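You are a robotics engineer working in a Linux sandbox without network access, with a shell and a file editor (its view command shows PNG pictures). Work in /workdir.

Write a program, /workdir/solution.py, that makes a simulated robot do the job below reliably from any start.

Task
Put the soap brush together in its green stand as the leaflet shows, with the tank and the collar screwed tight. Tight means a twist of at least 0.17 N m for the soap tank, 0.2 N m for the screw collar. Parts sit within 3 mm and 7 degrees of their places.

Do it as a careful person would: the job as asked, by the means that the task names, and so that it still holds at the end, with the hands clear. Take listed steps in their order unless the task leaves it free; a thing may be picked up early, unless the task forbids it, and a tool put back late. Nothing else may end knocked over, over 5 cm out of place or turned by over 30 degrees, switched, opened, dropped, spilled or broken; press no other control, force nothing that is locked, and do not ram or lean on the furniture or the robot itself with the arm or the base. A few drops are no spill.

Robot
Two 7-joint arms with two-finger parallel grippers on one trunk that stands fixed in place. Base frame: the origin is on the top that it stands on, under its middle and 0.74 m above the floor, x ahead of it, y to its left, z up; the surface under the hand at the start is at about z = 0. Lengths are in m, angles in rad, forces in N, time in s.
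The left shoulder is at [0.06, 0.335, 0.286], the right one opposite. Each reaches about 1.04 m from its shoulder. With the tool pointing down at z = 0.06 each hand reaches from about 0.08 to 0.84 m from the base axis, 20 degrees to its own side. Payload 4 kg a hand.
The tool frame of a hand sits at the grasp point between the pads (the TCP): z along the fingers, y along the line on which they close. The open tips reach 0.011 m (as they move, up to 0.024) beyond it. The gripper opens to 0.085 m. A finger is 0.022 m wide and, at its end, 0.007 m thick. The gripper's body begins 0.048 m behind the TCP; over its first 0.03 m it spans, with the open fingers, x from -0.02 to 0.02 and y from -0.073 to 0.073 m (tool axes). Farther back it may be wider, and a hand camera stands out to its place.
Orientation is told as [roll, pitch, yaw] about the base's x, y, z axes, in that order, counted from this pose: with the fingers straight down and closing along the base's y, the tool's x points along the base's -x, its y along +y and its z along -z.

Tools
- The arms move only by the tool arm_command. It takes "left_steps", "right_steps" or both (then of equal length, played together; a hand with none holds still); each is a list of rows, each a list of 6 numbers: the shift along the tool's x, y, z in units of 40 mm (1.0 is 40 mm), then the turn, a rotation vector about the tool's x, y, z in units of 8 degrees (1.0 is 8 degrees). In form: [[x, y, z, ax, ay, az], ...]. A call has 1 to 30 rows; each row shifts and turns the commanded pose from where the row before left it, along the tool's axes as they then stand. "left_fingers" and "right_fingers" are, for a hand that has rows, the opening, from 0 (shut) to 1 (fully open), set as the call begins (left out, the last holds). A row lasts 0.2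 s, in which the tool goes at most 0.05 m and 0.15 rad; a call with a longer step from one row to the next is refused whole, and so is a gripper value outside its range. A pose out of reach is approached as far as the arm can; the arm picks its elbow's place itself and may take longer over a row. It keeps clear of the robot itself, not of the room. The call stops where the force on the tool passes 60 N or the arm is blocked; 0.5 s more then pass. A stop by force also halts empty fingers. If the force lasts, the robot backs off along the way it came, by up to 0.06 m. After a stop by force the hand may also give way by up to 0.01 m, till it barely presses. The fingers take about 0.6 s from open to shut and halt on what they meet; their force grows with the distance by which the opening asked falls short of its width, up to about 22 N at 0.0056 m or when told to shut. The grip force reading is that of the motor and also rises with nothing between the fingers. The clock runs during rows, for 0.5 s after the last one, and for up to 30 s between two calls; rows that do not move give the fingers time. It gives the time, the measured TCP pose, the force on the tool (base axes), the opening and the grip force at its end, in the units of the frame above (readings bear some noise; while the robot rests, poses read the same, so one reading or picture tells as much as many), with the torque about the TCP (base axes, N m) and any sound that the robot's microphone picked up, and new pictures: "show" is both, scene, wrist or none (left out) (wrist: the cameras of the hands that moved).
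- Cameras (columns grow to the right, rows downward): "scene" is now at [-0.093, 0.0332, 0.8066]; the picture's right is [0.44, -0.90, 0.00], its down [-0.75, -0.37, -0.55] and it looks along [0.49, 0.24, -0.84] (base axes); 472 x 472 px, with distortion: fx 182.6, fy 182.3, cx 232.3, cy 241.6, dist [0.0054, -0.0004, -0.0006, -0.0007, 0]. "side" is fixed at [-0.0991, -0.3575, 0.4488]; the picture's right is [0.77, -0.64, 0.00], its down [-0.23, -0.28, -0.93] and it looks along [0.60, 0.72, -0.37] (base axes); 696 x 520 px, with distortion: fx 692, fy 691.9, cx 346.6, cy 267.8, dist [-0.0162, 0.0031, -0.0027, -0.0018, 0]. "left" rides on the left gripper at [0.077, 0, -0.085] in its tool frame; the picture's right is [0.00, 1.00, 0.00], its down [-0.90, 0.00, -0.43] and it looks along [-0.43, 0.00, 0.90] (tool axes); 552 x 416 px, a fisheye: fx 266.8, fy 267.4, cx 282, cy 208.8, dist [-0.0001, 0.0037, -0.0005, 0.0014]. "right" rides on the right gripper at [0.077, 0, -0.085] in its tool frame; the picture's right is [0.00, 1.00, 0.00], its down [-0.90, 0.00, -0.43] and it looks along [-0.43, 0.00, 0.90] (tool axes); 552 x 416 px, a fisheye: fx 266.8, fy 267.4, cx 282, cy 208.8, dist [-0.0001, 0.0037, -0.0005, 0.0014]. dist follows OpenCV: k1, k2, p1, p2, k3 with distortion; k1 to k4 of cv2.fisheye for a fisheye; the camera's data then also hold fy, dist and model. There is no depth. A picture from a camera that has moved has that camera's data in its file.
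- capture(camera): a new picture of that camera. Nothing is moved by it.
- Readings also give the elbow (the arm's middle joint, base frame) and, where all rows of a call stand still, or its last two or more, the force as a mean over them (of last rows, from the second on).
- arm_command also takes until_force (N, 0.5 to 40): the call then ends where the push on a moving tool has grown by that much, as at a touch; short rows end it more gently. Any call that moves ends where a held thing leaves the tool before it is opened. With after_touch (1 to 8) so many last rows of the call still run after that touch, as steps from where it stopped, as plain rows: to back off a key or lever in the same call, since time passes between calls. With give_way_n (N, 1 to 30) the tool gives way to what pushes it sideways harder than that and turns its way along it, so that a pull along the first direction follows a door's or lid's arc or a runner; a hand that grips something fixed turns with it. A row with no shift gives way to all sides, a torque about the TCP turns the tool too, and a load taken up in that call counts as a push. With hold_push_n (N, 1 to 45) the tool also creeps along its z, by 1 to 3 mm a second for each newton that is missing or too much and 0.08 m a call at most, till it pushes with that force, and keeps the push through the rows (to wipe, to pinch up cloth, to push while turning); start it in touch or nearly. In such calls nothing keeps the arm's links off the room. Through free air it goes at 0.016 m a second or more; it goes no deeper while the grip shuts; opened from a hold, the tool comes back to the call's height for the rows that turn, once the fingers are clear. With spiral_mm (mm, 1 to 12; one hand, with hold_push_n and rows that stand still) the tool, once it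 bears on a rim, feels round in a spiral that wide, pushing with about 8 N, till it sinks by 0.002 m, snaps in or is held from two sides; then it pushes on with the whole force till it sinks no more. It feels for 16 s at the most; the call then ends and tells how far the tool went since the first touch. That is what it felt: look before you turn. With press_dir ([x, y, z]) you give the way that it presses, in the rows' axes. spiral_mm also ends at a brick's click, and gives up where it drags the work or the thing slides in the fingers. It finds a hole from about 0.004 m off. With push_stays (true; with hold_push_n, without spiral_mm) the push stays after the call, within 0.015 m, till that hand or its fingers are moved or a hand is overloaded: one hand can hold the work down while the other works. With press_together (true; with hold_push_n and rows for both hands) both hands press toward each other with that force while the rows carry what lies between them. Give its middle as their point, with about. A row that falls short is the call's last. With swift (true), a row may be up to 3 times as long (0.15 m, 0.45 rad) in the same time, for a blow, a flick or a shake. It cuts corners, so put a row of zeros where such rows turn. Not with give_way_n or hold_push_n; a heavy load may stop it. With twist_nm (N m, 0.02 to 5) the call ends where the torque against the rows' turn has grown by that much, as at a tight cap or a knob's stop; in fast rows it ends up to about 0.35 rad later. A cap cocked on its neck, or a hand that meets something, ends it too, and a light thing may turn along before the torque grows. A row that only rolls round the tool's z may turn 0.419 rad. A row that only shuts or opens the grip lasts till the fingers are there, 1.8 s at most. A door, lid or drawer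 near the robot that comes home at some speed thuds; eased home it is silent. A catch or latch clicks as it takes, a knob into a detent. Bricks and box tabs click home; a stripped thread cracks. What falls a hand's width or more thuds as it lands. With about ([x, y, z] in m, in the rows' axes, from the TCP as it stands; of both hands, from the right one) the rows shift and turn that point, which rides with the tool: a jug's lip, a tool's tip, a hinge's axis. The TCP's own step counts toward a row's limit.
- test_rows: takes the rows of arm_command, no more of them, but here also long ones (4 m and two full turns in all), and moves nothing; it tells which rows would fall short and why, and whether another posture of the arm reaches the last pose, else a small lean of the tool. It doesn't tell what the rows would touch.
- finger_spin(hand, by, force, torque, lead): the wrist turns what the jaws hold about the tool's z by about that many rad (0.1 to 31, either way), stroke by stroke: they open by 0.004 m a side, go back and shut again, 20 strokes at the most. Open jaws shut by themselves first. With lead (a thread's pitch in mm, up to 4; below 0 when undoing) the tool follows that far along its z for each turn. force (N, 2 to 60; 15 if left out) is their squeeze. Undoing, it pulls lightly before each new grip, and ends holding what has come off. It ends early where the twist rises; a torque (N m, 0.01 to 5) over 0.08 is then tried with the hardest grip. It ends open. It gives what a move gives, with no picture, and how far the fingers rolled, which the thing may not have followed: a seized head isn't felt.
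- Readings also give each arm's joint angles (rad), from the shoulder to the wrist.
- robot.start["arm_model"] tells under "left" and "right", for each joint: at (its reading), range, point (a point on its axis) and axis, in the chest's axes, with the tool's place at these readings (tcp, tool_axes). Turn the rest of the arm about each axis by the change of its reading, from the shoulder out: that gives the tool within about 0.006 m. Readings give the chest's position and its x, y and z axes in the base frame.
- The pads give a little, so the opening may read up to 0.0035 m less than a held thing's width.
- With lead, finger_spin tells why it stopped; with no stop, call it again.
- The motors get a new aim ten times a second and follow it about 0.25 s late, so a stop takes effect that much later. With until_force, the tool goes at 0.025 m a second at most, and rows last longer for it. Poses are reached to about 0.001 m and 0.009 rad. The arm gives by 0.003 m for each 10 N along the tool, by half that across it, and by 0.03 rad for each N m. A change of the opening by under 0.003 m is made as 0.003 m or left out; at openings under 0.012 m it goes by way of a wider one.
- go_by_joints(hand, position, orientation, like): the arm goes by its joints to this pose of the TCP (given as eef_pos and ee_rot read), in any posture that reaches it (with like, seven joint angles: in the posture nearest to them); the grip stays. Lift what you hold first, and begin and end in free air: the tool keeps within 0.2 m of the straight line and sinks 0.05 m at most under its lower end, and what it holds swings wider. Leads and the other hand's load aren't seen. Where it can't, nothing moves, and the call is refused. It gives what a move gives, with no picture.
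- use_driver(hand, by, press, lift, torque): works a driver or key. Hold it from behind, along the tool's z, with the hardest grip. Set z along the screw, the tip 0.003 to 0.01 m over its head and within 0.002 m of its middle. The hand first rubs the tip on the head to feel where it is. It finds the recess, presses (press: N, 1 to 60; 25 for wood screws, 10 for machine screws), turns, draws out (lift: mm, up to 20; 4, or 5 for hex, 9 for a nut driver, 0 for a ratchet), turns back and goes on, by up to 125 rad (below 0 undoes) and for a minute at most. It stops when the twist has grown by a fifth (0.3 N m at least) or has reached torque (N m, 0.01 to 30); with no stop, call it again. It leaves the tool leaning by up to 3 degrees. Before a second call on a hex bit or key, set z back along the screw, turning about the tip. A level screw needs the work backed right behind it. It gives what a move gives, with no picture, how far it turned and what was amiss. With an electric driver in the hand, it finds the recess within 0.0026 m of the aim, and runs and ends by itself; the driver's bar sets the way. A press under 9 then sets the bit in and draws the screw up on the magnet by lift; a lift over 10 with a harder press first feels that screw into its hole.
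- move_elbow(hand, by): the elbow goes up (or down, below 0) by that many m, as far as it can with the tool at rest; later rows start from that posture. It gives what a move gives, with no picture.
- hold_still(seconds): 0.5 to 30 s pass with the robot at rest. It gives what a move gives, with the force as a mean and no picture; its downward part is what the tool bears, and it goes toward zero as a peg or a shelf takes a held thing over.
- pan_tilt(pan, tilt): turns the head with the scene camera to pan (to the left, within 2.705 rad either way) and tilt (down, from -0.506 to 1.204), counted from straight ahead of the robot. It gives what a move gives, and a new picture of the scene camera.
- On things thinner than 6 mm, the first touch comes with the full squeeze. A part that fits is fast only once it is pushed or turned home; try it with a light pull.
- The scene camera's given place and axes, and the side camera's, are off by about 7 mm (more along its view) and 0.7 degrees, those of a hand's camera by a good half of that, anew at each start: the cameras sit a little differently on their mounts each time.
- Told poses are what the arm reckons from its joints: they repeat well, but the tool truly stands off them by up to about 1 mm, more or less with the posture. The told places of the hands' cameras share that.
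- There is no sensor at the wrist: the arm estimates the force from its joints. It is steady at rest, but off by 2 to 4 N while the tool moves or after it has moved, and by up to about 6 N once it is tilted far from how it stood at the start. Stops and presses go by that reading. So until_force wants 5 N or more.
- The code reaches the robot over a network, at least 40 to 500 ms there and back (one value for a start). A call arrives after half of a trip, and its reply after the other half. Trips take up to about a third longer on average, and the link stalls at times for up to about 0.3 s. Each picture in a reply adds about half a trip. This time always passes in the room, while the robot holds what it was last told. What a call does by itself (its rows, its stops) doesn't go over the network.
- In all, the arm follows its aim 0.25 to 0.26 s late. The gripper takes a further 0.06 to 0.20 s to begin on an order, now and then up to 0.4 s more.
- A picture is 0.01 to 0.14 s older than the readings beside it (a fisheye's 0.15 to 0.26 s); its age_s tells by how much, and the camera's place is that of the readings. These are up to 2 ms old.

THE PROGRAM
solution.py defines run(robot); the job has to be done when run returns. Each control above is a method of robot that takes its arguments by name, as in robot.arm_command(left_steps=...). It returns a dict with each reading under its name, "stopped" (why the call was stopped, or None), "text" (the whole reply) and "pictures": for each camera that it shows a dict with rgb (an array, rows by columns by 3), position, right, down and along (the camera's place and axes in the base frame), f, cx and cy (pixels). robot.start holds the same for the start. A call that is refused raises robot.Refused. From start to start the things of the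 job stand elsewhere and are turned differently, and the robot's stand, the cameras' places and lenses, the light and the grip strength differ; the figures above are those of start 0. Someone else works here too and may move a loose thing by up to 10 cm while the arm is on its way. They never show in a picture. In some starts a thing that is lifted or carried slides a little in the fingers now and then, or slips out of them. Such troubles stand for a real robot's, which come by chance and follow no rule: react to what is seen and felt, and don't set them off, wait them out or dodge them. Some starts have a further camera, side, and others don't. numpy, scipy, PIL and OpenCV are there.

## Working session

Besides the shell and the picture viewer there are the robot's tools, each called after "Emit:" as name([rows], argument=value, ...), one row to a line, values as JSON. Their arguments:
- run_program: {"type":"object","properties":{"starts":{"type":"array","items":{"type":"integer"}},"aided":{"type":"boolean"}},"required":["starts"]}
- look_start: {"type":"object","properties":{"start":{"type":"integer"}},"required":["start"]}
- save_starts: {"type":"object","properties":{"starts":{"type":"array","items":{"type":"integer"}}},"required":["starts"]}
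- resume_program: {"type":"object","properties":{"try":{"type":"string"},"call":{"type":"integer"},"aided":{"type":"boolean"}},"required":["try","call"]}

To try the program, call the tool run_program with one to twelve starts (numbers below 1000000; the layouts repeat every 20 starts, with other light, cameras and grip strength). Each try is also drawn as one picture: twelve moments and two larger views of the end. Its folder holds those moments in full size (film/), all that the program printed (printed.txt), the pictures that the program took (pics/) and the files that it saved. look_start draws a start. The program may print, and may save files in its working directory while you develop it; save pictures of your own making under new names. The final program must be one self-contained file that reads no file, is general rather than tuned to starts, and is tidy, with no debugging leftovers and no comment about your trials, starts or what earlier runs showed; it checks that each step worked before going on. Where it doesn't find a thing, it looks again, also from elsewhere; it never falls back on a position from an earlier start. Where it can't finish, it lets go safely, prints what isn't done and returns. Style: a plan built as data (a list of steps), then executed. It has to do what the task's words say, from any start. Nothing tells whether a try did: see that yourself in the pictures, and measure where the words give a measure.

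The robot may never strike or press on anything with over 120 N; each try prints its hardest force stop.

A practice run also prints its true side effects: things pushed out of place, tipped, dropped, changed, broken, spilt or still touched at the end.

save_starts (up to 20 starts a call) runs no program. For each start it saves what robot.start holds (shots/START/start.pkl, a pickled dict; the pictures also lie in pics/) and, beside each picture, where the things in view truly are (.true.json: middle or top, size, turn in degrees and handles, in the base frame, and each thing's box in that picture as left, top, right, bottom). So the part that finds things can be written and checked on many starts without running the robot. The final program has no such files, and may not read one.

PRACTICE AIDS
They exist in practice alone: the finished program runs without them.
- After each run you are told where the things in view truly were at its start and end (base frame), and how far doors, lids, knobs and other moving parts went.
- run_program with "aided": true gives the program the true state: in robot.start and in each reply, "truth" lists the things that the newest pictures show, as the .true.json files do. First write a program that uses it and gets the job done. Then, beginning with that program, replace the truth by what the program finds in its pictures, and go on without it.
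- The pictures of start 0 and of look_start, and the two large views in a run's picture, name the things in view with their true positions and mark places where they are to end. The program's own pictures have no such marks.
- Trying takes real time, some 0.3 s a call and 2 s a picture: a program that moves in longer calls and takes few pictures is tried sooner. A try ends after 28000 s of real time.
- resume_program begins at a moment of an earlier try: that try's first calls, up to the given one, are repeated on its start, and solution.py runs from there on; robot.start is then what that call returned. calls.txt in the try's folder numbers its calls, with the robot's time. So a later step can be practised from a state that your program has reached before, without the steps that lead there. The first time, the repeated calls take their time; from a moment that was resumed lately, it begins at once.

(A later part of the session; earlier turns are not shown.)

```bash
cd /workdir && cat src/e_motion.py src/f_plans.py
```

```text
# ---------------------------------------------------------------- motion

ROW_SHIFT, ROW_TURN = 0.04, math.radians(8)
STILL = [0.0] * 6
PARKED = {"left": ((0.33, 0.64, 0.34), 1.4), "right": ((0.33, -0.48, 0.34), -1.4)}
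FENCE = np.array([(1, 0, 0.693), (0.894, 0.447, 0.787), (0, 1, 0.8), (0, -1, 0.66)])     # a x + b y stays under c
DETOUR = np.array([0.5, 0.3, 0.2, 0.4, 0.5, 0.5, 0.3])     # how far a detour strays, by joint


class Rig:
    """The robot, its latest readings, and what is known of the table."""

    def __init__(self, robot):
        self.robot, self.readings = robot, robot.start
        self.arms = [Arm(self, hand) for hand in HANDS]
        self.room, self.things, self.dice = None, {}, np.random.default_rng(0)
        head = np.array(robot.start["pictures"]["scene"]["position"])
        mast = [(*(head * t), 0.036) for t in np.linspace(0, 1, 21)]
        posts = [(*at(arm.kinematics.shoulder, z), 0.058) for arm in self.arms for z in np.linspace(0.03, 0.3, 8)]
        self.trunk = np.array(mast + posts)

    def other(self, arm):
        return self.arms[1 - self.arms.index(arm)]

    def clearance(self, spheres, ignore=()):
        """The least gap between these spheres and the room, the trunk or a part."""
        centres = spheres[:, :3]
        gaps = [thing.distance(centres) for part, thing in self.things.items() if part not in ignore]
        gaps.append(self.room.distance(centres) if self.room else centres[:, 2] - Room.TALLEST)
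        gaps.append((FENCE[:, 2] - centres[:, :2] @ FENCE[:, :2].T).min(axis=1))
        return min((np.min(gaps, axis=0) - spheres[:, 3]).min(), gap_between(spheres, self.trunk))

    def in_sight(self, view, thing):
        """Whether a thing stands near the camera with nothing between them."""
        line = np.linspace(thing.middle + 0.03 * unit(view.place - thing.middle), view.place, 20)
        spheres = np.column_stack([line, np.full(len(line), thing.part.radius)])
        return view.worth(thing.middle) > 4 and self.clearance(spheres, [thing.part]) > -0.003


class Arm:
    def __init__(self, rig, hand):
        self.rig, self.hand = rig, hand
        self.kinematics = Kinematics(rig.robot.start, hand)
        self.camera = Camera(rig.robot.start["pictures"][hand], self.position, self.axes)
        self.aim = (self.position, self.axes)
        self.load = None        # the held part as a Thing in the tool frame
        self.refused = []       # the hops, from posture to posture, that the robot would not make

    def reading(self, name):
        return np.array(self.rig.readings[f"{self.hand}_{name}"], float)

    position = property(lambda self: self.reading("eef_pos"))
    axes = property(lambda self: axes_from_angles(self.reading("ee_rot")))
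    joints = property(lambda self: self.reading("joint angles"))
    width = property(lambda self: float(self.reading("width")))
    empty = property(lambda self: self.width < 0.003 or self.reading("finger_force") < 1.0)
    parked = property(lambda self: np.linalg.norm(self.position - PARKED[self.hand][0]) < 0.02)

    def spheres(self, posture, opening=None):
        """The arm, the hand and its load at a posture."""
        tcp, axes, joints, _ = self.kinematics.forward(posture)
        hand = hand_spheres(self.width if opening is None else opening)
        if self.load:
            hand = np.vstack([hand, self.load.spheres()])
        return np.vstack([link_spheres(joints, tcp), placed(hand, tcp, axes)])

    def grips(self, part):
        if self.empty:
            return False
        if self.load and abs(self.load.axis[1]) > 0.7:      # by its ends
            return 0.7 * part.height < self.width < part.height + 0.004
        return (part.width - part.give) * MM < self.width < 2 * part.radius + 0.003

    def look(self):
        picture = self.rig.robot.capture(camera=self.hand)["pictures"][self.hand]
        return View(picture, self.camera, self.position, self.axes, self.width)

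    def command(self, rows, opening=None, **stops):
        """Sets the fingers if asked, then plays rows, 30 to a call; returns why they were stopped, or None."""
        options = dict(stops)
        if opening is not None:
            rows = [STILL, *rows]
            options[f"{self.hand}_fingers"] = float(np.clip(opening / FULL_OPENING, 0, 1))
        for first in range(0, len(rows), 30):
            options[f"{self.hand}_steps"] = np.array(rows[first:first + 30], float).tolist()
            self.rig.readings = self.rig.robot.arm_command(**options)
            if self.rig.readings["stopped"]:
                other = self.rig.other(self)
                other.aim = (other.position, other.axes)
                break
        return self.rig.readings["stopped"]

    def set_opening(self, opening):
        if abs(opening - self.width) > 0.002:
            self.command([STILL], opening)

    def close_on(self, part):
        """Closes the fingers, and gives them more time if the part bounces between them."""
        if self.command([STILL], part.grip) or not self.grips(part):
            self.command([STILL] * 3, part.grip)
        if not self.grips(part):
            self.load = None
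            raise Lost(f"the fingers did not close on the {part.name}")

    def slide(self, position, axes=None, opening=None, step=0.04, via=(), **stops):
        """A straight move with a steady turn from the pose last commanded; tells whether one of `stops` ended it."""
        start, start_axes = self.aim
        axes = start_axes if axes is None else axes
        rows = [row for ends in pairwise([self.aim, *via, (position, axes)]) for row in rows_between(*ends, step)]
        stopped = self.command(rows, opening, **stops)
        self.aim = (position, axes)
        if stopped:
            way = unit(position - start)
            self.aim = (start + way * (way @ (self.position - start)),
                        axes if np.allclose(axes, start_axes, atol=0.03) else self.axes)
        if np.linalg.norm(self.aim[0] - self.position) > 0.008 or stopped and not stops:
            self.aim = (self.position, self.axes)
            raise Trouble(f"the {self.hand} hand fell short of its aim ({stopped or 'out of reach'})")
        return bool(stopped)

    def rise(self, by, **options):
        return self.slide(self.aim[0] + by * UP, **options)

    def wiggle(self, radius, press):
        """Goes once round a small circle, aimed this much lower than the tool stands."""
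        position, axes = self.aim
        circle = [radius * level(angle) - press * UP for angle in np.arange(7) * math.pi / 3]
        shifts = np.diff([np.zeros(3), *circle, -press * UP], axis=0)
        stopped = self.command([np.r_[axes.T @ shift / ROW_SHIFT, 0, 0, 0] for shift in shifts])
        self.aim = (self.position if stopped else position - press * UP, axes)

    def raised(self, posture, height):
        """A like posture with the tool at that height, drawn in or out as far as the reach asks."""
        tcp, axes, _, _ = self.kinematics.forward(posture)
        if tcp[2] >= height:
            return posture
        outward = at(tcp - self.kinematics.shoulder, 0)
        toward_middle = unit(outward) * np.sign(0.45 - np.linalg.norm(outward))
        for give in (0, 0.05, 0.1, 0.15):
            lifted = self.kinematics.refine(at(tcp, height) + give * toward_middle, axes, posture)
            if lifted is not None and self.kinematics.margin(lifted) > 0.03 and abs(lifted - posture).max() < 1.5:
                return lifted
        return posture

    def routes(self, start, goal):
        """Ways to a posture, the simplest first: straight, over ever higher, then by ever wider detours."""
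        ends = [(self.raised(start, height), self.raised(goal, height))
                for height in (0.0, 0.13, 0.17, 0.22, 0.28, 0.34, 0.42)]
        for leave, arrive in ends:
            yield [start, leave, arrive, goal]
        dice, (low, high) = self.rig.dice, self.kinematics.limits.T
        for spread in np.linspace(0.2, 1.0, 4000):
            leave, arrive = (ends[dice.integers(len(ends))][k] for k in (0, 1))
            shares = np.sort(dice.random((dice.integers(1, 3), 1)), axis=0)
            detours = leave + shares * (arrive - leave) + spread * DETOUR * dice.normal(size=(len(shares), 7))
            detours[:, 1] = np.maximum(detours[:, 1] - 0.5 * spread, -0.3)
            yield [start, leave, *np.clip(detours, low + 0.1, high - 0.1), arrive, goal]

    def route(self, goal):
        """Hops of the joints to a posture: the simplest way that keeps clear of everything."""
        other = self.rig.other(self)
        other_arm = other.spheres(other.joints)

        def gap(spheres):
            return min(self.rig.clearance(spheres[UPPER:]), gap_between(spheres, other_arm),
                       gap_between(spheres[LINKS:], spheres[:UPPER]), min(spheres[:, 2] - spheres[:, 3]))

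        ends = [(spheres, gap(spheres)) for spheres in map(self.spheres, (self.joints, goal))]

        @cache
        def clear(posture):
            spheres = self.spheres(np.array(posture))
            wanted = [end_gap - 0.005 + 0.1 * max(np.abs(spheres - end).max() - 0.03, 0) for end, end_gap in ends]
            return gap(spheres) >= min(0.02, *wanted)

        for stops in self.routes(self.joints, goal):
            hops = steps_along(stops, 0.7, 3.2)
            for posture in hops[:-1]:       # a pose with the wrist straight doesn't tell the posture
                posture[5] = math.copysign(max(abs(posture[5]), 0.2), posture[5])
            legs = pairwise([stops[0], *hops])
            if any(np.allclose(leg, refused, atol=0.25) for leg, refused in product(legs, self.refused)):
                continue
            if all(clear(tuple(q)) for step in (4, 0.32, 0.04) for q in steps_along([stops[0], *hops], step, 6 * step)):
                return hops
        raise Trouble(f"the {self.hand} arm has no clear way")

    def hop(self, posture):
        tcp, axes, _, _ = self.kinematics.forward(posture)
        self.rig.readings = self.rig.robot.go_by_joints(
            hand=self.hand, position=tcp.tolist(), orientation=angles_from_axes(axes).tolist(), like=posture.tolist())
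        self.aim = (self.position, self.axes) if self.rig.readings["stopped"] else (tcp, axes)
        if self.rig.readings["stopped"]:
            raise Trouble(f"the {self.hand} arm was {self.rig.readings['stopped']}")

    def travel(self, goal):
        """Goes to a posture by a clear way; with a load, at a gentle pace as long as the hand points down."""
        for _ in range(4):
            stops = [self.joints, *self.route(goal)]
            if self.load and len(stops) > 1 and all(q[5] > 0.5 and abs(q[4]) < 0.8 for q in stops):
                *via, end = (self.kinematics.forward(posture)[:2] for posture in steps_along(stops, 0.15, 0.8))
                self.slide(*end, step=0.022, via=via)
                return
            try:
                for leg in pairwise(stops):
                    self.hop(leg[1])
                return
            except self.rig.robot.Refused:
                self.refused.append(leg)
        raise Trouble(f"the {self.hand} arm is refused every way")

    def go(self, position, axes):
        postures = self.kinematics.postures(np.array(position, float), axes)
        if not postures:
            raise Trouble(f"a place is out of the {self.hand} hand's reach")
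        self.travel(postures[0])

    def park(self):
        position, heading = PARKED[self.hand]
        if not self.parked:
            self.go(position, tool_axes(heading))


def rows_between(start, goal, step):
    """Rows for a straight move with a steady turn from one pose to another."""
    (position, axes), (goal_position, goal_axes) = start, goal
    turn = Rotation.from_matrix(axes.T @ goal_axes).as_rotvec()
    count = max(1, math.ceil(np.linalg.norm(goal_position - position) / step), math.ceil(np.linalg.norm(turn) / 0.14))
    shifts = np.diff(np.linspace(position, goal_position, count + 1).round(4), axis=0)      # the arm aims in 0.1 mm
    return [np.r_[Rotation.from_rotvec(-turn * k / count).apply(shift @ axes) / ROW_SHIFT, turn / count / ROW_TURN]
            for k, shift in enumerate(shifts)]


def steps_along(stops, step, roll_step):
    """Postures after the first stop, by way of the others, with no joint turning by more than a step."""
    steps = []
    for start, goal in zip(stops, stops[1:]):
        change = np.abs(goal - start)
        if change.max() > 0.002:
            steps += list(np.linspace(start, goal, math.ceil(max(change[:6].max() / step, change[6] / roll_step)) + 1)[1:])
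    return steps


# ---------------------------------------------------------------- choosing grasps

TILTS = (0.0, 0.2, -0.2, 0.35, -0.35)
AMPLE = 0.015           # a gap that needs no bettering
LOOK_BACK = 0.04        # with a part in hand the camera looks from this far aside
HOLDER_TILT, HOLDER_TIPS, HOLDER_REACH = 1.187, 0.0245, 0.009
TURNER_TIPS = 0.068     # lower fingertips would meet those of the holding hand
FLATTEST = 1.24         # the most tilt with which a hand can set a part on the table
STROKES = ((0.55, 1.1), (0.6, 0.55), (-0.05, 0.55))     # where a stroke begins, from the holder's heading, and its length


def wide(part):
    """An opening between whose fingers the camera sees the part."""
    return min(FULL_OPENING, part.width * MM + 0.026)


def narrow(part):
    """An opening that just passes over the part."""
    return part.width * MM + 0.014


def grip_pose(part, foot, heading, tilt):
    """Where the tool holds a standing part."""
    axes = tool_axes(heading, tilt)
    height = max(part.tips * MM, 0.002 + 0.011 * abs(math.sin(tilt)))
    return foot + height * UP - tip_reach(part.width * MM) * axes[:, 2], axes


def pick_poses(thing, heading, tilt):
    """(position, axes, opening) well over a part, just over it and round it."""
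    part = thing.part
    position, axes = grip_pose(part, thing.foot, heading, tilt)
    over = position + (part.height - part.tips * MM) * UP
    return [(over + 0.06 * UP, axes, wide(part)), (over + 0.012 * UP, axes, wide(part)), (position, axes, narrow(part))]


def fallen_poses(thing, bearing, tilt):
    """Like poses for a part that has fallen over; `bearing` counts from the way its top points."""
    part, axes = thing.part, tool_axes(thing.heading + bearing, tilt)
    waist, span = thing.foot + part.waist * MM * thing.axis, 2 * part.radius
    if abs(axes[:, 1] @ thing.axis) > 0.7:      # by its ends, the pads flush with one side
        waist, span = thing.middle + max(0.011 - part.radius, 0) * level(thing.heading + bearing), part.height
    depth = min(0.006, (waist[2] - 0.0015 - 0.011 * abs(math.sin(tilt))) / math.cos(tilt))
    position = waist + (depth - tip_reach(part.width * MM)) * axes[:, 2]
    over = position + (2 * thing.middle[2] - waist[2] + 0.008) * UP
    opening = min(FULL_OPENING, span + 0.026)
    return [(over + 0.06 * UP, axes, opening), (over + 0.012 * UP, axes, opening), (position, axes, span + 0.014)]


def rest_pose(load, xy, axes):
    """Where the tool is when its load, or a fingertip, comes down on a spot of the table."""
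    thing = Thing(load.part, axes @ load.foot, axes @ load.axis)
    fingertips = tip_reach(load.part.width * MM) * axes[2, 2] - 0.011 * abs(axes[2, 0])
    return at(xy[:2] - thing.middle[:2], -min(thing.bottom, fingertips))


def place_poses(part, xy, top, heading, tilt):
    """(position, axes, opening) with a held part beside the stack, over it and on it."""
    position, axes = grip_pose(part, at(xy, 0), heading, tilt)
    return [(position + (top + 0.03) * UP - LOOK_BACK * level(heading), axes, narrow(part)),
            (position + (top + 0.012) * UP, axes, narrow(part)),
            (position + (part.seat + part.thread) * MM * UP, axes, narrow(part))]


def holder_poses(xy, top, heading):
    """The poses on the way to holding the seated bristle head from the side, just over the stand's rim."""
    axes = tool_axes(heading, HOLDER_TILT)
    corner = at(xy, HOLDER_TIPS) + HOLDER_REACH * level(heading)
    position = corner + 0.011 * axes[:, 0] - tip_reach(HEAD.width * MM) * axes[:, 2]
    back = position - 0.02 * level(heading)
    return [(place, axes, FULL_OPENING) for place in (back + (top + 0.01) * UP, back + 0.04 * UP, back, position)]


def sinking(part, turned):
    return min(part.thread * MM, turned / (2 * math.pi) * PITCH)


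def turner_pose(part, xy, heading, turned=0.0):
    """Where the tool holds a part that has been turned so far on its thread."""
    tips = max(TURNER_TIPS, (part.seat + part.thread + part.tips) * MM - sinking(part, turned))
    return at(xy, tips + tip_reach(part.width * MM)), tool_axes(heading)


def follow(arm, poses, ignore, first=None):
    """Like postures for a run of poses, and the least gap that they leave; no postures if one is out of reach."""
    postures = arm.kinematics.postures(*poses[0][:2])[:1] if first is None else [first]
    for position, axes, _ in poses[1:] if postures else ():
        postures.append(arm.kinematics.refine(position, axes, postures[-1]))
        if postures[-1] is None or arm.kinematics.margin(postures[-1]) < 0.05:
            return [], 0.0
    gaps = [arm.rig.clearance(arm.spheres(posture, pose[2])[UPPER:], ignore) for posture, pose in zip(postures, poses)]
    return postures, min(gaps, default=0.0)


def ways(arm, poses_for, ignore):
    """(merit, heading, first posture) for each heading at which the arm can take a run of poses."""
    found = []
    for heading in HEADINGS:
        postures, gap = follow(arm, poses_for(heading), ignore)
        if postures:
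            margin = min(map(arm.kinematics.margin, postures))
            found.append((min(gap, AMPLE) + 0.05 * min(gap, 0.04) + 0.002 * min(margin, 0.5), heading, postures[0]))
    return found


def best_of(options, failed, complaint):
    """The option of most merit, unlike those that have failed, among those that leave room enough."""
    options = [option for option in options if option.merit > -0.02]
    if not options:
        raise Trouble(complaint)
    return max(options, key=lambda option: option.merit - 0.004 * sum(map(option.resembles, failed)))


@dataclass
class Grasp:
    """How a part is taken and how it is put in its place."""

    merit: float
    arm: Arm
    tilt: float
    pick_heading: float
    place_heading: float

    def resembles(self, other):
        return self.arm is other.arm and abs(wrap(self.pick_heading - other.pick_heading)) < 0.5


def choose_grasp(rig, thing, stack, failed):
    """The roomiest and quickest way to bring a thing to the stack, unlike the ways that have failed."""
    part, xy, top = thing.part, rig.things[STAND].foot, top_of(rig, stack)
    grasps = []
    for tilt in TILTS:
        for arm in rig.arms:
            picks = ways(arm, lambda heading: pick_poses(thing, heading, tilt), [part])
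            places = picks and ways(arm, lambda heading: place_poses(part, xy, top, heading, tilt), [*stack, part])
            for (pick_merit, pick_heading, a), (place_merit, place_heading, b) in product(picks, places):
                effort = abs(a[6] - arm.joints[6]) + 2 * abs(a[6] - b[6]) + 4 * arm.parked + 40 * abs(tilt)
                merit = min(pick_merit, place_merit) - 0.0005 * effort
                grasps.append(Grasp(merit, arm, tilt, pick_heading, place_heading))
        if any(grasp.merit > AMPLE - 0.005 for grasp in grasps):
            break
    return best_of(grasps, failed, f"no hand has room to take the {part.name}")


@dataclass
class Lift:
    """How a fallen part is taken, and the tilt with which it is then set down."""

    merit: float
    arm: Arm
    bearing: float
    tilt: float
    end_tilt: float

    def resembles(self, other):
        return (self.arm, self.bearing) == (other.arm, other.bearing)


def choose_lift(rig, thing, failed):
    """The roomiest way to turn a fallen part toward upright, or else to move it to where there is more room."""
    lifts = []
    for arm, bearing, tilt in product(rig.arms, HEADINGS[::6 if thing.lies else 1], (-0.5, *TILTS)):
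        postures, gap = follow(arm, fallen_poses(thing, bearing, tilt), [thing.part])
        wanted = tilt + (thing.lean if thing.lies else math.pi / 2)
        turns = wanted < FLATTEST + 0.35 and not (thing.lies and bearing)
        if postures:
            merit = min(gap, 0.008) - (0.005 * abs(wanted - FLATTEST) if turns else 0.007 + 0.005 * abs(tilt))
            merit += 0.002 * min(0.5, *map(arm.kinematics.margin, postures)) - 0.0005 * arm.parked
            lifts.append(Lift(merit, arm, bearing, tilt, min(wanted, FLATTEST) if turns else tilt))
    return best_of(lifts, failed, f"no hand has room to take the fallen {thing.part.name}")


def choose_spot(arm, tilt, area):
    """The pose in which to set the held part down with this tilt: near by, well within the area, with room all round."""
    rig, size, poses = arm.rig, arm.load.part.size, []
    for spot in TABLE[::15, ::15].reshape(-1, 3):
        def poses_for(heading):
            axes = tool_axes(heading, tilt)
            return [(rest_pose(arm.load, spot, axes) + rise * UP, axes, size + 0.016) for rise in (0.06, 0)]

        depth = -(area.equations @ [*spot[:2], 1]).max()
        room = depth > 0 and min(rig.clearance(np.array([[*at(spot, 0.01), size / 2]])), 0.05)
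        for merit, heading, posture in ways(arm, poses_for, []) if room > 0.015 else ():
            effort = abs(posture - arm.joints)[:6].sum() + 0.2 * abs(posture[6] - arm.joints[6]) + 3 * (posture[5] < 0.6)
            if merit > 0.002:
                poses.append((merit + 0.4 * room + 0.1 * min(depth, 0.05) - 0.003 * effort, poses_for(heading)[1][:2]))
    if not poses:
        raise Trouble("there is no free spot on the table")
    return max(poses, key=lambda pose: pose[0])[1]


@dataclass
class Hold:
    """How one hand holds the brush while the other screws a part on, and the postures in which they begin."""

    merit: float
    holder: Arm
    heading: float
    holder_posture: np.ndarray
    turner_heading: float
    turner_posture: np.ndarray
    stroke: float

    def resembles(self, other):
        return self.holder is other.holder and abs(wrap(self.heading - other.heading)) < 0.3


def choose_hold(rig, part, stack, failed):
    """The roomiest way for both hands to screw a part on, unlike the ways that have failed."""
    xy, top = rig.things[STAND].foot, top_of(rig, stack)
    holds = []
    for holder, heading in product(rig.arms, np.arange(36) * math.pi / 18):
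        turner = rig.other(holder)
        for lead, stroke in STROKES:
            poses = [(*turner_pose(part, xy, heading + lead - stroke * share), narrow(part)) for share in (0, 0.5, 1)]
            turning, turner_gap = follow(turner, [(poses[0][0] + 0.08 * UP, *poses[0][1:]), *poses], stack)
            if turning:
                break
        poses = holder_poses(xy, top, heading)
        for first in holder.kinematics.swings(*poses[0][:2]) if turning else ():
            holding, holder_gap = follow(holder, poses, stack, first)
            if holding:
                between = min(arms_gap(holder.spheres(holding[-1]), turner.spheres(q)) for q in turning)
                merit = min(turner_gap, holder_gap, between - 0.01, 0.03) + 0.01 * stroke
                merit += 0.03 * min(0.2, *map(holder.kinematics.margin, holding))
                merit -= 0.005 * abs(first[2]) + 0.004 * abs(first[4])
                holds.append(Hold(merit, holder, heading, first, heading + lead, turning[0], stroke))
    return best_of(holds, failed, "the hands have no room to hold and turn the brush")


def arms_gap(first, second):
    """The least gap between the spheres of two arms, but for that from hand to hand."""
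    return min(gap_between(first[:LINKS], second), gap_between(first, second[:LINKS]))


def choose_lookouts(rig, lowest):
    """A hand and two poses, at or over a point, from which it looks straight down from different sides."""
    found = [(merit - 0.1 * rise - 0.0005 * (abs(posture[6] - arm.joints[6]) + 8 * arm.parked), arm, heading, rise)
             for arm, rise in product(rig.arms, (0, 0.04, 0.09)) for merit, heading, posture
             in ways(arm, lambda heading: [(lowest + rise * UP, tool_axes(heading), arm.width)], [])]
    pairs = [(a, b) for a, b in combinations(sorted(found, key=lambda way: -way[0]), 2)
             if a[1] is b[1] and abs(wrap(a[2] - b[2])) > 2]
    if not pairs:
        raise Trouble("a place is out of reach")
    pair = max(pairs, key=lambda pair: pair[0][0] + pair[1][0])
    return pair[0][1], [(lowest + rise * UP, tool_axes(heading)) for _, _, heading, rise in pair]


def top_of(rig, stack):
    return max(rig.things[part].foot[2] + part.height for part in stack)
```

```bash
cd /workdir && cat -n src/g_job.py | sed -n 1,330p
```

```text
     1	
     2	
     3	# ---------------------------------------------------------------- the job
     4	
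     5	LET_GO, FIND = ("let_go", None), ("find", None)
     6	PLAN = [LET_GO, FIND,
     7	        ("fit", HEAD), ("fit", VALVE), ("fit", SPRING), ("fit", PISTON),
     8	        ("fit", TANK), ("screw", TANK),
     9	        ("fit", BUTTON),
    10	        ("fit", COLLAR), ("screw", COLLAR)]
    11	ATTEMPTS = {"let_go": 6, "find": 3, "fit": 8, "screw": 6}
    12	
    13	SURVEY = [("left", (0.33, 0.36, 0.32), 1.9), ("left", *PARKED["left"]),
    14	          ("right", (0.25, 0.05, 0.30), 2.9), ("right", (0.33, 0.10, 0.30), 1.57), ("right", (0.55, -0.12, 0.35), 0.0),
    15	          ("right", (0.32, -0.05, 0.30), -0.9), ("right", *PARKED["right"]),
    16	          ("left", (0.55, 0.36, 0.35), 0.0), ("left", (0.55, 0.10, 0.35), 0.0), ("left", (0.33, 0.17, 0.30), -1.57)]
    17	WIGGLES = (1 * MM, 1.5 * MM, 2.5 * MM, 3.5 * MM, 3.5 * MM)
    18	FINE_TURN = 0.08
    19	
    20	
    21	class Job:
    22	    def __init__(self, robot):
    23	        self.rig = Rig(robot)
    24	        self.things = self.rig.things
    25	        self.done = {LET_GO}
    26	        self.failed = defaultdict(list)     # the grasps and holds that each step has begun with
    27	        self.turned = defaultdict(float)    # how far each part has gone on its thread
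    28	        self.handled = set()                # the parts that may have fallen over
    29	        self.doubted = set()
    30	        self.tilt = 0.0                     # with which the held part was taken
    31	        self.area = None                    # the outline of the parts' first places, which is surely table
    32	
    33	    @property
    34	    def stack(self):
    35	        """The stand and what is in it, from the bottom up."""
    36	        return [STAND] + [part for part in PARTS if ("fit", part) in self.done]
    37	
    38	    @property
    39	    def missing(self):
    40	        return [part for part in PARTS if part not in self.things]
    41	
    42	    # ---- looking
    43	
    44	    def find(self, _):
    45	        """Surveys the table till every part is found, from new sides each time."""
    46	        first = STAND not in self.things
    47	        views = self.survey(0.0)
    48	        if not first:
    49	            self.follow_stack(views)
    50	            self.review_stack()
    51	        for swing in (None, 0.9, -0.9):
    52	            views += self.survey(swing) if swing else []
    53	            self.sight(views, first)
    54	            for part in [] if first else self.missing:
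    55	                self.seek(part, self.likely_places(views, part))
    56	            if first or not self.missing:
    57	                self.rig.room = Room(views, self.things.values())
    58	            if not self.missing:
    59	                self.area = self.area or ConvexHull([thing.foot[:2] for thing in self.things.values()])
    60	                return
    61	        raise Lost(f"the {self.missing[0].name} is nowhere to be seen")
    62	
    63	    def survey(self, swing):
    64	        """Pictures from well above the table; with a swing, from other places and sides."""
    65	        arms, views = dict(zip(HANDS, self.rig.arms)), []
    66	        for arm in arms.values():
    67	            arm.set_opening(FULL_OPENING)
    68	            if not self.rig.room and arm.position[2] < 0.3:
    69	                arm.slide(at(arm.position, 0.32))
    70	        if self.rig.room:
    71	            arms["right"].park()
    72	        for hand, position, heading in SURVEY:
    73	            if swing and position != PARKED[hand][0]:
    74	                position, heading = position + 0.05 * np.array([-0.5, swing, 0]), heading + swing
    75	            with suppress(Trouble) if swing else nullcontext():
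    76	                arms[hand].go(position, tool_axes(heading))
    77	                views.append(arms[hand].look())
    78	        return views
    79	
    80	    def sight(self, views, first):
    81	        """Places the loose parts, the broad ones first, but for those that may have fallen over."""
    82	        loose = [part for part in PARTS if first or part not in self.stack]
    83	        last_seen = {part: self.things.pop(part) for part in loose if part in self.things}
    84	        for broad in (True, False):
    85	            if first:
    86	                calibrate(views, list(self.things.values()))
    87	            self.things |= search(views, [part for part in loose if (part.radius > 0.012) == broad],
    88	                                  self.things.values(), 0.01 if broad else 0.004, {} if first else last_seen)
    89	        for part in self.handled.intersection(loose):
    90	            self.things.pop(part, None)
    91	
    92	    def likely_places(self, views, part):
    93	        """Where the pictures show something like the part, above all where the table was bare before."""
    94	        def promise(blob):
    95	            return blob[0] * (1 if self.rig.room.distance(at(blob[1], 0.004)[None])[0] > 0.004 else 0.4)
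    96	
    97	        blobs = sorted(candidates(views, part, self.things.values(), TABLE, True), key=promise, reverse=True)
    98	        return [place for _, place in blobs[:3]]
    99	
   100	    def seek(self, part, places):
   101	        """Looks at one place after another from close by, till it sees where and how the part rests."""
   102	        self.handled.add(part)
   103	        for place in places:
   104	            self.things[part], views = standing(part, place), []
   105	            try:
   106	                arm, poses = choose_lookouts(self.rig, at(place, part.size + 0.055))
   107	                self.rig.other(arm).park()
   108	                for pose in poses:
   109	                    arm.go(*pose)
   110	                    views.append(arm.look())
   111	            except Trouble:
   112	                continue
   113	            finally:
   114	                del self.things[part]
   115	            if thing := search_near(views, part, self.things.values(), place):
   116	                self.things[part] = thing
   117	                return
   118	
   119	    def seated(self, part):
   120	        """A part as it should now stand in the stack."""
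   121	        lift = 0 if ("screw", part) in self.done else part.thread * MM - sinking(part, self.turned[part])
   122	        return standing(part, self.things[STAND].foot, part.seat * MM + lift)
   123	
   124	    def restack(self, xy):
   125	        self.things[STAND] = standing(STAND, xy)
   126	        self.things.update({part: self.seated(part) for part in self.stack})
   127	
   128	    def fit_stacked(self, view, part, reach):
   129	        """A part of the stack where the picture shows it, and how well it matches."""
   130	        around = [self.things[other] for other in self.stack if other is not part]
   131	        thing, agreement = fit(view, self.seated(part), reach, around)
   132	        return thing, agreement, overlap(view, thing) if agreement else 0.0
   133	
   134	    def locate_stack(self, view, reach=0.006):
   135	        """Sets the stack's place by the highest of its broad parts."""
   136	        part = [part for part in self.stack if part.radius > 0.02][-1]
   137	        thing, agreement, match = self.fit_stacked(view, part, reach)
   138	        if agreement < 0.4 or match < 0.2:
   139	            raise Lost(f"the {part.name} is not where it stood")
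   140	        self.restack(thing.foot)
   141	
   142	    def follow_stack(self, views):
   143	        """Moves the stack to where most pictures show it."""
   144	        part = [part for part in self.stack if part.radius > 0.02][-1]
   145	        for reach in (0.01, 0.12):
   146	            fits = [self.fit_stacked(view, part, reach) for view in nearest_views(views, self.things[part].middle)]
   147	            feet = [thing.foot for thing, agreement, match in fits if agreement > 0.35 and match > 0.3]
   148	            if len(feet) > 1:
   149	                return self.restack(np.median(feet, axis=0))
   150	        raise Lost("the stand is nowhere to be seen")
   151	
   152	    def shows_seated(self, view, part):
   153	        _, agreement, match = self.fit_stacked(view, part, 0.004 if part is SPRING else 0.0025)
   154	        return agreement > 0.45 and agreement * match > part.least
   155	
   156	    def review_stack(self):
   157	        """Looks at the stack from close by, to learn which part is now its highest."""
   158	        arm, poses = choose_lookouts(self.rig, at(self.things[STAND].foot, top_of(self.rig, self.stack) + 0.085))
   159	        self.rig.other(arm).park()
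   160	        arm.go(*poses[0])
   161	        view = arm.look()
   162	        self.locate_stack(view)
   163	        coming = PARTS[len(self.stack):][:1]
   164	        if coming and coming[0] not in self.things and self.shows_seated(view, coming[0]):
   165	            self.done.add(("fit", coming[0]))
   166	        while self.stack[-1].radius < 0.02 and not self.shows_seated(view, self.stack[-1]):
   167	            self.things.pop(self.stack[-1])
   168	            self.done.remove(("fit", self.stack[-1]))
   169	        self.restack(self.things[STAND].foot)
   170	
   171	    def check_loose(self, view, target=None):
   172	        """Sets the target's place by the picture, and sees that the loose parts round it haven't been moved."""
   173	        for part, thing in self.things.items():
   174	            others = [other for other in self.things.values() if other is not thing]
   175	            if part is target:
   176	                self.things[part], agreement = fit(view, thing, 0.006, others)
   177	                if agreement < 0.3 or agreement * overlap(view, self.things[part]) < 0.1:
   178	                    raise Lost(f"the {part.name} is not where it stood")
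   179	            elif part not in self.stack and (target, part) not in self.doubted and self.rig.in_sight(view, thing):
   180	                fitted, agreement = fit(view, thing, 0.005)
   181	                if agreement and agreement * overlap(view, fitted) < 0.07:
   182	                    self.doubted.add((target, part))
   183	                    raise Lost(f"the {part.name} is not where it stood")
   184	
   185	    # ---- putting a part in its place
   186	
   187	    def stand_up(self, part):
   188	        """Brings a fallen part a step nearer to standing upright."""
   189	        lift = choose_lift(self.rig, self.things[part], self.failed["lift", part])
   190	        self.failed["lift", part].append(lift)
   191	        self.pick(lift.arm, part, lift.tilt, lambda thing: fallen_poses(thing, lift.bearing, lift.tilt))
   192	        self.failed["lift", part].pop()
   193	        self.set_down(lift.arm, lift.end_tilt)
   194	
   195	    def fit(self, part):
   196	        for _ in range(4):
   197	            if self.things[part].lean:
   198	                self.stand_up(part)
   199	        if self.things[part].lean:
   200	            raise Trouble(f"the {part.name} does not stay upright")
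   201	        grasp = choose_grasp(self.rig, self.things[part], self.stack, self.failed["fit", part])
   202	        self.failed["fit", part].append(grasp)
   203	        arm = grasp.arm
   204	        self.pick(arm, part, grasp.tilt, lambda thing: pick_poses(thing, grasp.pick_heading, grasp.tilt))
   205	        self.insert(arm, part, grasp)
   206	        self.release(arm, 0.05 + part.height / 2 + max(top_of(self.rig, self.stack) - self.seated(part).foot[2], 0))
   207	        view = arm.look()
   208	        if part.radius < 0.02:
   209	            self.locate_stack(view)
   210	        if not self.shows_seated(view, part):
   211	            raise Lost(f"the {part.name} is not seen in its place")
   212	        self.done.add(("fit", part))
   213	        self.restack(self.things[STAND].foot)
   214	        self.locate_stack(view)
   215	
   216	    def pick(self, arm, part, tilt, poses_for):
   217	        """Takes a loose part after two looks, and lifts it."""
   218	        self.rig.other(arm).park()
   219	        self.handled.add(part)
   220	        position, axes, opening = poses_for(self.things[part])[0]
   221	        arm.set_opening(opening)
   222	        arm.go(position, axes)
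   223	        self.check_loose(arm.look(), part)
   224	        arm.slide(*poses_for(self.things[part])[1])
   225	        self.check_loose(arm.look(), part)
   226	        _, (over, axes, _), (position, _, opening) = poses_for(self.things[part])
   227	        if np.linalg.norm(over - arm.aim[0]) > 1.5 * MM:
   228	            arm.slide(over)
   229	        if arm.slide(position, axes, opening, until_force=8) and arm.position[2] > position[2] + 2 * MM:
   230	            raise Lost(f"the fingers met something on their way to the {part.name}")
   231	        thing = self.things.pop(part)
   232	        arm.load, self.tilt = Thing(part, axes.T @ (thing.foot - position), axes.T @ thing.axis), tilt
   233	        arm.close_on(part)
   234	        arm.rise(0.075)
   235	
   236	    def check_load(self, arm, view):
   237	        """Sees that the held part still sits in the fingers as it was taken."""
   238	        part = arm.load.part
   239	        if not arm.grips(part):
   240	            raise Lost(f"the {part.name} has slipped out of the fingers")
   241	        if misfit(view, Thing(part, view.tcp + view.tool @ arm.load.foot, view.tool @ arm.load.axis)) > 1.09:
   242	            raise Trouble(f"the {part.name} has slid in the fingers")
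   243	
   244	    def insert(self, arm, part, grasp):
   245	        """Brings the held part over the stack and feels it down into its seat."""
   246	        def poses():
   247	            return place_poses(part, self.things[STAND].foot, top_of(self.rig, self.stack),
   248	                               grasp.place_heading, grasp.tilt)
   249	
   250	        arm.go(*poses()[0][:2])
   251	        view = arm.look()
   252	        self.check_load(arm, view)
   253	        self.locate_stack(view)
   254	        _, (over, axes, _), (seat, _, _) = poses()
   255	        arm.slide(over, axes)
   256	        for radius in (*WIGGLES, None):
   257	            arm.slide(seat - 0.003 * UP, step=0.0025, until_force=6)
   258	            height = arm.position[2]
   259	            if not arm.grips(part):
   260	                raise Lost(f"the {part.name} has slipped out of the fingers")
   261	            if height < seat[2] + min(part.guide / 2, 4.5) * MM:
   262	                return
   263	            if radius:
   264	                arm.wiggle(radius, 0.0025)
   265	                if height - arm.position[2] < 0.0015:
   266	                    arm.rise(0.004)
   267	        raise Trouble(f"the {part.name} does not go down into its seat")
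   268	
   269	    def release(self, arm, lift):
   270	        arm.load = None
   271	        arm.set_opening(arm.width + 0.016)
   272	        arm.rise(lift)
   273	
   274	    def set_down(self, arm, tilt):
   275	        """Sets the held part on a free spot of the table, and sees how it has come to rest."""
   276	        part, (position, axes) = arm.load.part, choose_spot(arm, tilt, self.area)
   277	        place, top = position + axes @ arm.load.middle, axes @ arm.load.axis
   278	        arm.go(position + 0.06 * UP, axes)
   279	        arm.slide(position + 0.02 * UP)
   280	        for _ in range(3):
   281	            if arm.position[2] > position[2] + 1 * MM:
   282	                arm.slide(position - 0.004 * UP, step=0.0025, until_force=6)
   283	        self.release(arm, part.size + 0.03)
   284	        self.seek(part, [place])
   285	        if part not in self.things:
   286	            raise Lost(f"the {part.name} is not where it was set down")
   287	        thing = self.things[part]
   288	        if thing.lies and thing.axis @ top < -0.5:      # a ring on its rim looks much the same from either side
   289	            self.things[part] = resting(part, thing.middle, thing.lean, thing.heading + math.pi)
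   290	
   291	    # ---- screwing a part tight
   292	
   293	    def screw(self, part):
   294	        hold = choose_hold(self.rig, part, self.stack, self.failed["screw", part])
   295	        self.failed["screw", part].append(hold)
   296	        holder, turner = hold.holder, self.rig.other(hold.holder)
   297	        turner.park()
   298	        self.take_hold(holder, hold)
   299	        turner.set_opening(wide(part))
   300	        turner.travel(hold.turner_posture)
   301	        self.locate_stack(turner.look())
   302	        position, axes = turner_pose(part, self.things[STAND].foot, hold.turner_heading, self.turned[part])
   303	        turner.slide(position + 0.04 * UP, axes)
   304	        if turner.slide(position, axes, narrow(part), until_force=8) and turner.position[2] > position[2] + 2 * MM:
   305	            raise Lost(f"the fingers met something on their way to the {part.name}")
   306	        self.tighten(part, hold)
   307	        turner.slide(turner.aim[0] + 0.08 * UP, opening=narrow(part))
   308	        turner.park()
   309	        above, _, back, _ = holder_poses(self.things[STAND].foot, top_of(self.rig, self.stack), hold.heading)
   310	        holder.slide(*back)
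   311	        holder.slide(*above)
   312	        self.locate_stack(holder.look())
   313	        self.done.add(("screw", part))
   314	
   315	    def take_hold(self, holder, hold):
   316	        """Grips the bristle head from the side, so that it can't turn."""
   317	        holder.set_opening(FULL_OPENING)
   318	        holder.travel(hold.holder_posture)
   319	        view = holder.look()
   320	        self.locate_stack(view)
   321	        self.check_loose(view)
   322	        above, _, back, round_ = holder_poses(self.things[STAND].foot, top_of(self.rig, self.stack), hold.heading)
   323	        holder.slide(*above[:2])
   324	        for position, axes, _ in (back, round_):
   325	            if holder.slide(position, axes, until_force=8) and np.linalg.norm(holder.position - position) > 2 * MM:
   326	                raise Lost("the fingers met something on their way to the bristle head")
   327	        holder.close_on(HEAD)
   328	
   329	    def twist(self, holder):
   330	        """The clockwise torque about the brush's axis that the resting hand feels."""
```

```bash
cd /workdir && cat -n src/g_job.py | sed -n 331,700p
```

```text
   331	        arm = holder.position - self.things[STAND].foot
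   332	        return -(holder.reading("torque") + np.cross(arm, holder.reading("wrist_force")))[2]
   333	
   334	    def tighten(self, part, hold):
   335	        """Turns in strokes, and toward the thread's end in small steps, till either hand feels the twist."""
   336	        holder, turner, heading = hold.holder, self.rig.other(hold.holder), hold.turner_heading
   337	        xy, length = self.things[STAND].foot, part.thread * MM / PITCH * 2 * math.pi
   338	        slack, stiff = [], []       # the twists read with the fingers open; where the last steps that went hard began
   339	        while self.turned[part] < 1.75 * length:
   340	            turner.slide(*turner_pose(part, xy, heading, self.turned[part]), narrow(part))
   341	            slack.append(self.twist(holder))
   342	            before, rolled = self.turned[part], 0.0
   343	            while rolled < hold.stroke - FINE_TURN:
   344	                step = np.clip(length - 0.9 - self.turned[part], FINE_TURN, hold.stroke - rolled)
   345	                position, axes = turner_pose(part, xy, heading - rolled - step, before + rolled + step)
   346	                stopped = turner.slide(position - 0.5 * MM * UP, axes, None if rolled else part.grip, twist_nm=0.6)
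   347	                if not (turner.grips(part) and holder.grips(HEAD)):
   348	                    raise Lost(f"the {part.name} is no longer between the fingers")
   349	                rolled = max(rolled + 0.02, wrap(heading - math.atan2(turner.axes[1, 0], turner.axes[0, 0])))
   350	                self.turned[part], to_go = before + rolled, length - before - rolled
   351	                spare = np.interp(-to_go, (0.5, 2), (0.18, 0.08))       # weak fingers slip sooner
   352	                hard = stopped or self.feels(holder, np.mean(slack[-5:]) + part.tight + spare)
   353	                stiff = [*stiff, before] if hard else []
   354	                if len(stiff) > 2 and to_go > 0.8 * math.pi:
   355	                    self.turned[part] = stiff[0]
   356	                    raise Trouble(f"the {part.name} binds before it is down")
   357	                if len(stiff) > 2 or hard and to_go < 0:
   358	                    return
   359	        raise Trouble(f"the {part.name} turns without getting tight")
   360	
   361	    def feels(self, holder, twist):
   362	        """Whether the holding hand feels this twist, and still does in the mean of more readings."""
   363	        readings = [self.twist(holder)]
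   364	        while np.mean(readings) > twist and len(readings) < 3:
   365	            self.rig.readings = self.rig.robot.hold_still(seconds=0.5)
   366	            readings.append(self.twist(holder))
   367	        return np.mean(readings) > twist
   368	
   369	    # ---- after a setback
   370	
   371	    def let_go(self, _=None):
   372	        """Frees the hands, the higher one first, and takes them well above the table."""
   373	        for arm in sorted(self.rig.arms, key=lambda arm: -arm.position[2]):
   374	            if arm.empty:
   375	                arm.load = None
   376	            if arm.position[2] < 0.17:
   377	                opening = None if arm.load else min(FULL_OPENING, arm.width + 0.014)
   378	                arm.command([STILL], opening)
   379	                with suppress(Trouble):
   380	                    arm.slide(at(arm.position, 0.17), until_force=20)
   381	            if arm.load:
   382	                self.set_down(arm, self.tilt)
   383	            with suppress(Trouble):
   384	                arm.park()
   385	        if self.missing:
   386	            self.done.discard(FIND)
   387	
   388	
   389	def run(robot):
   390	    job, setbacks = Job(robot), Counter()
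   391	    while step := next((step for step in PLAN if step not in job.done), None):
   392	        verb, part = step
   393	        if setbacks[step] == ATTEMPTS[verb]:
   394	            break
   395	        try:
   396	            getattr(job, verb)(part)
   397	            job.done.add(step)
   398	        except (Trouble, robot.Refused) as trouble:
   399	            print(f"Setback: {trouble}.")
   400	            setbacks[step] += 1
   401	            job.done -= {LET_GO, FIND} if isinstance(trouble, Lost) else {LET_GO}
   402	    with suppress(Trouble, robot.Refused):
   403	        job.let_go()
   404	    undone = [f"{verb} the {part.name}" for verb, part in PLAN if part and (verb, part) not in job.done]
   405	    print(f"Not done: {', '.join(undone)}." if undone else "The brush is put together and screwed tight.")
```

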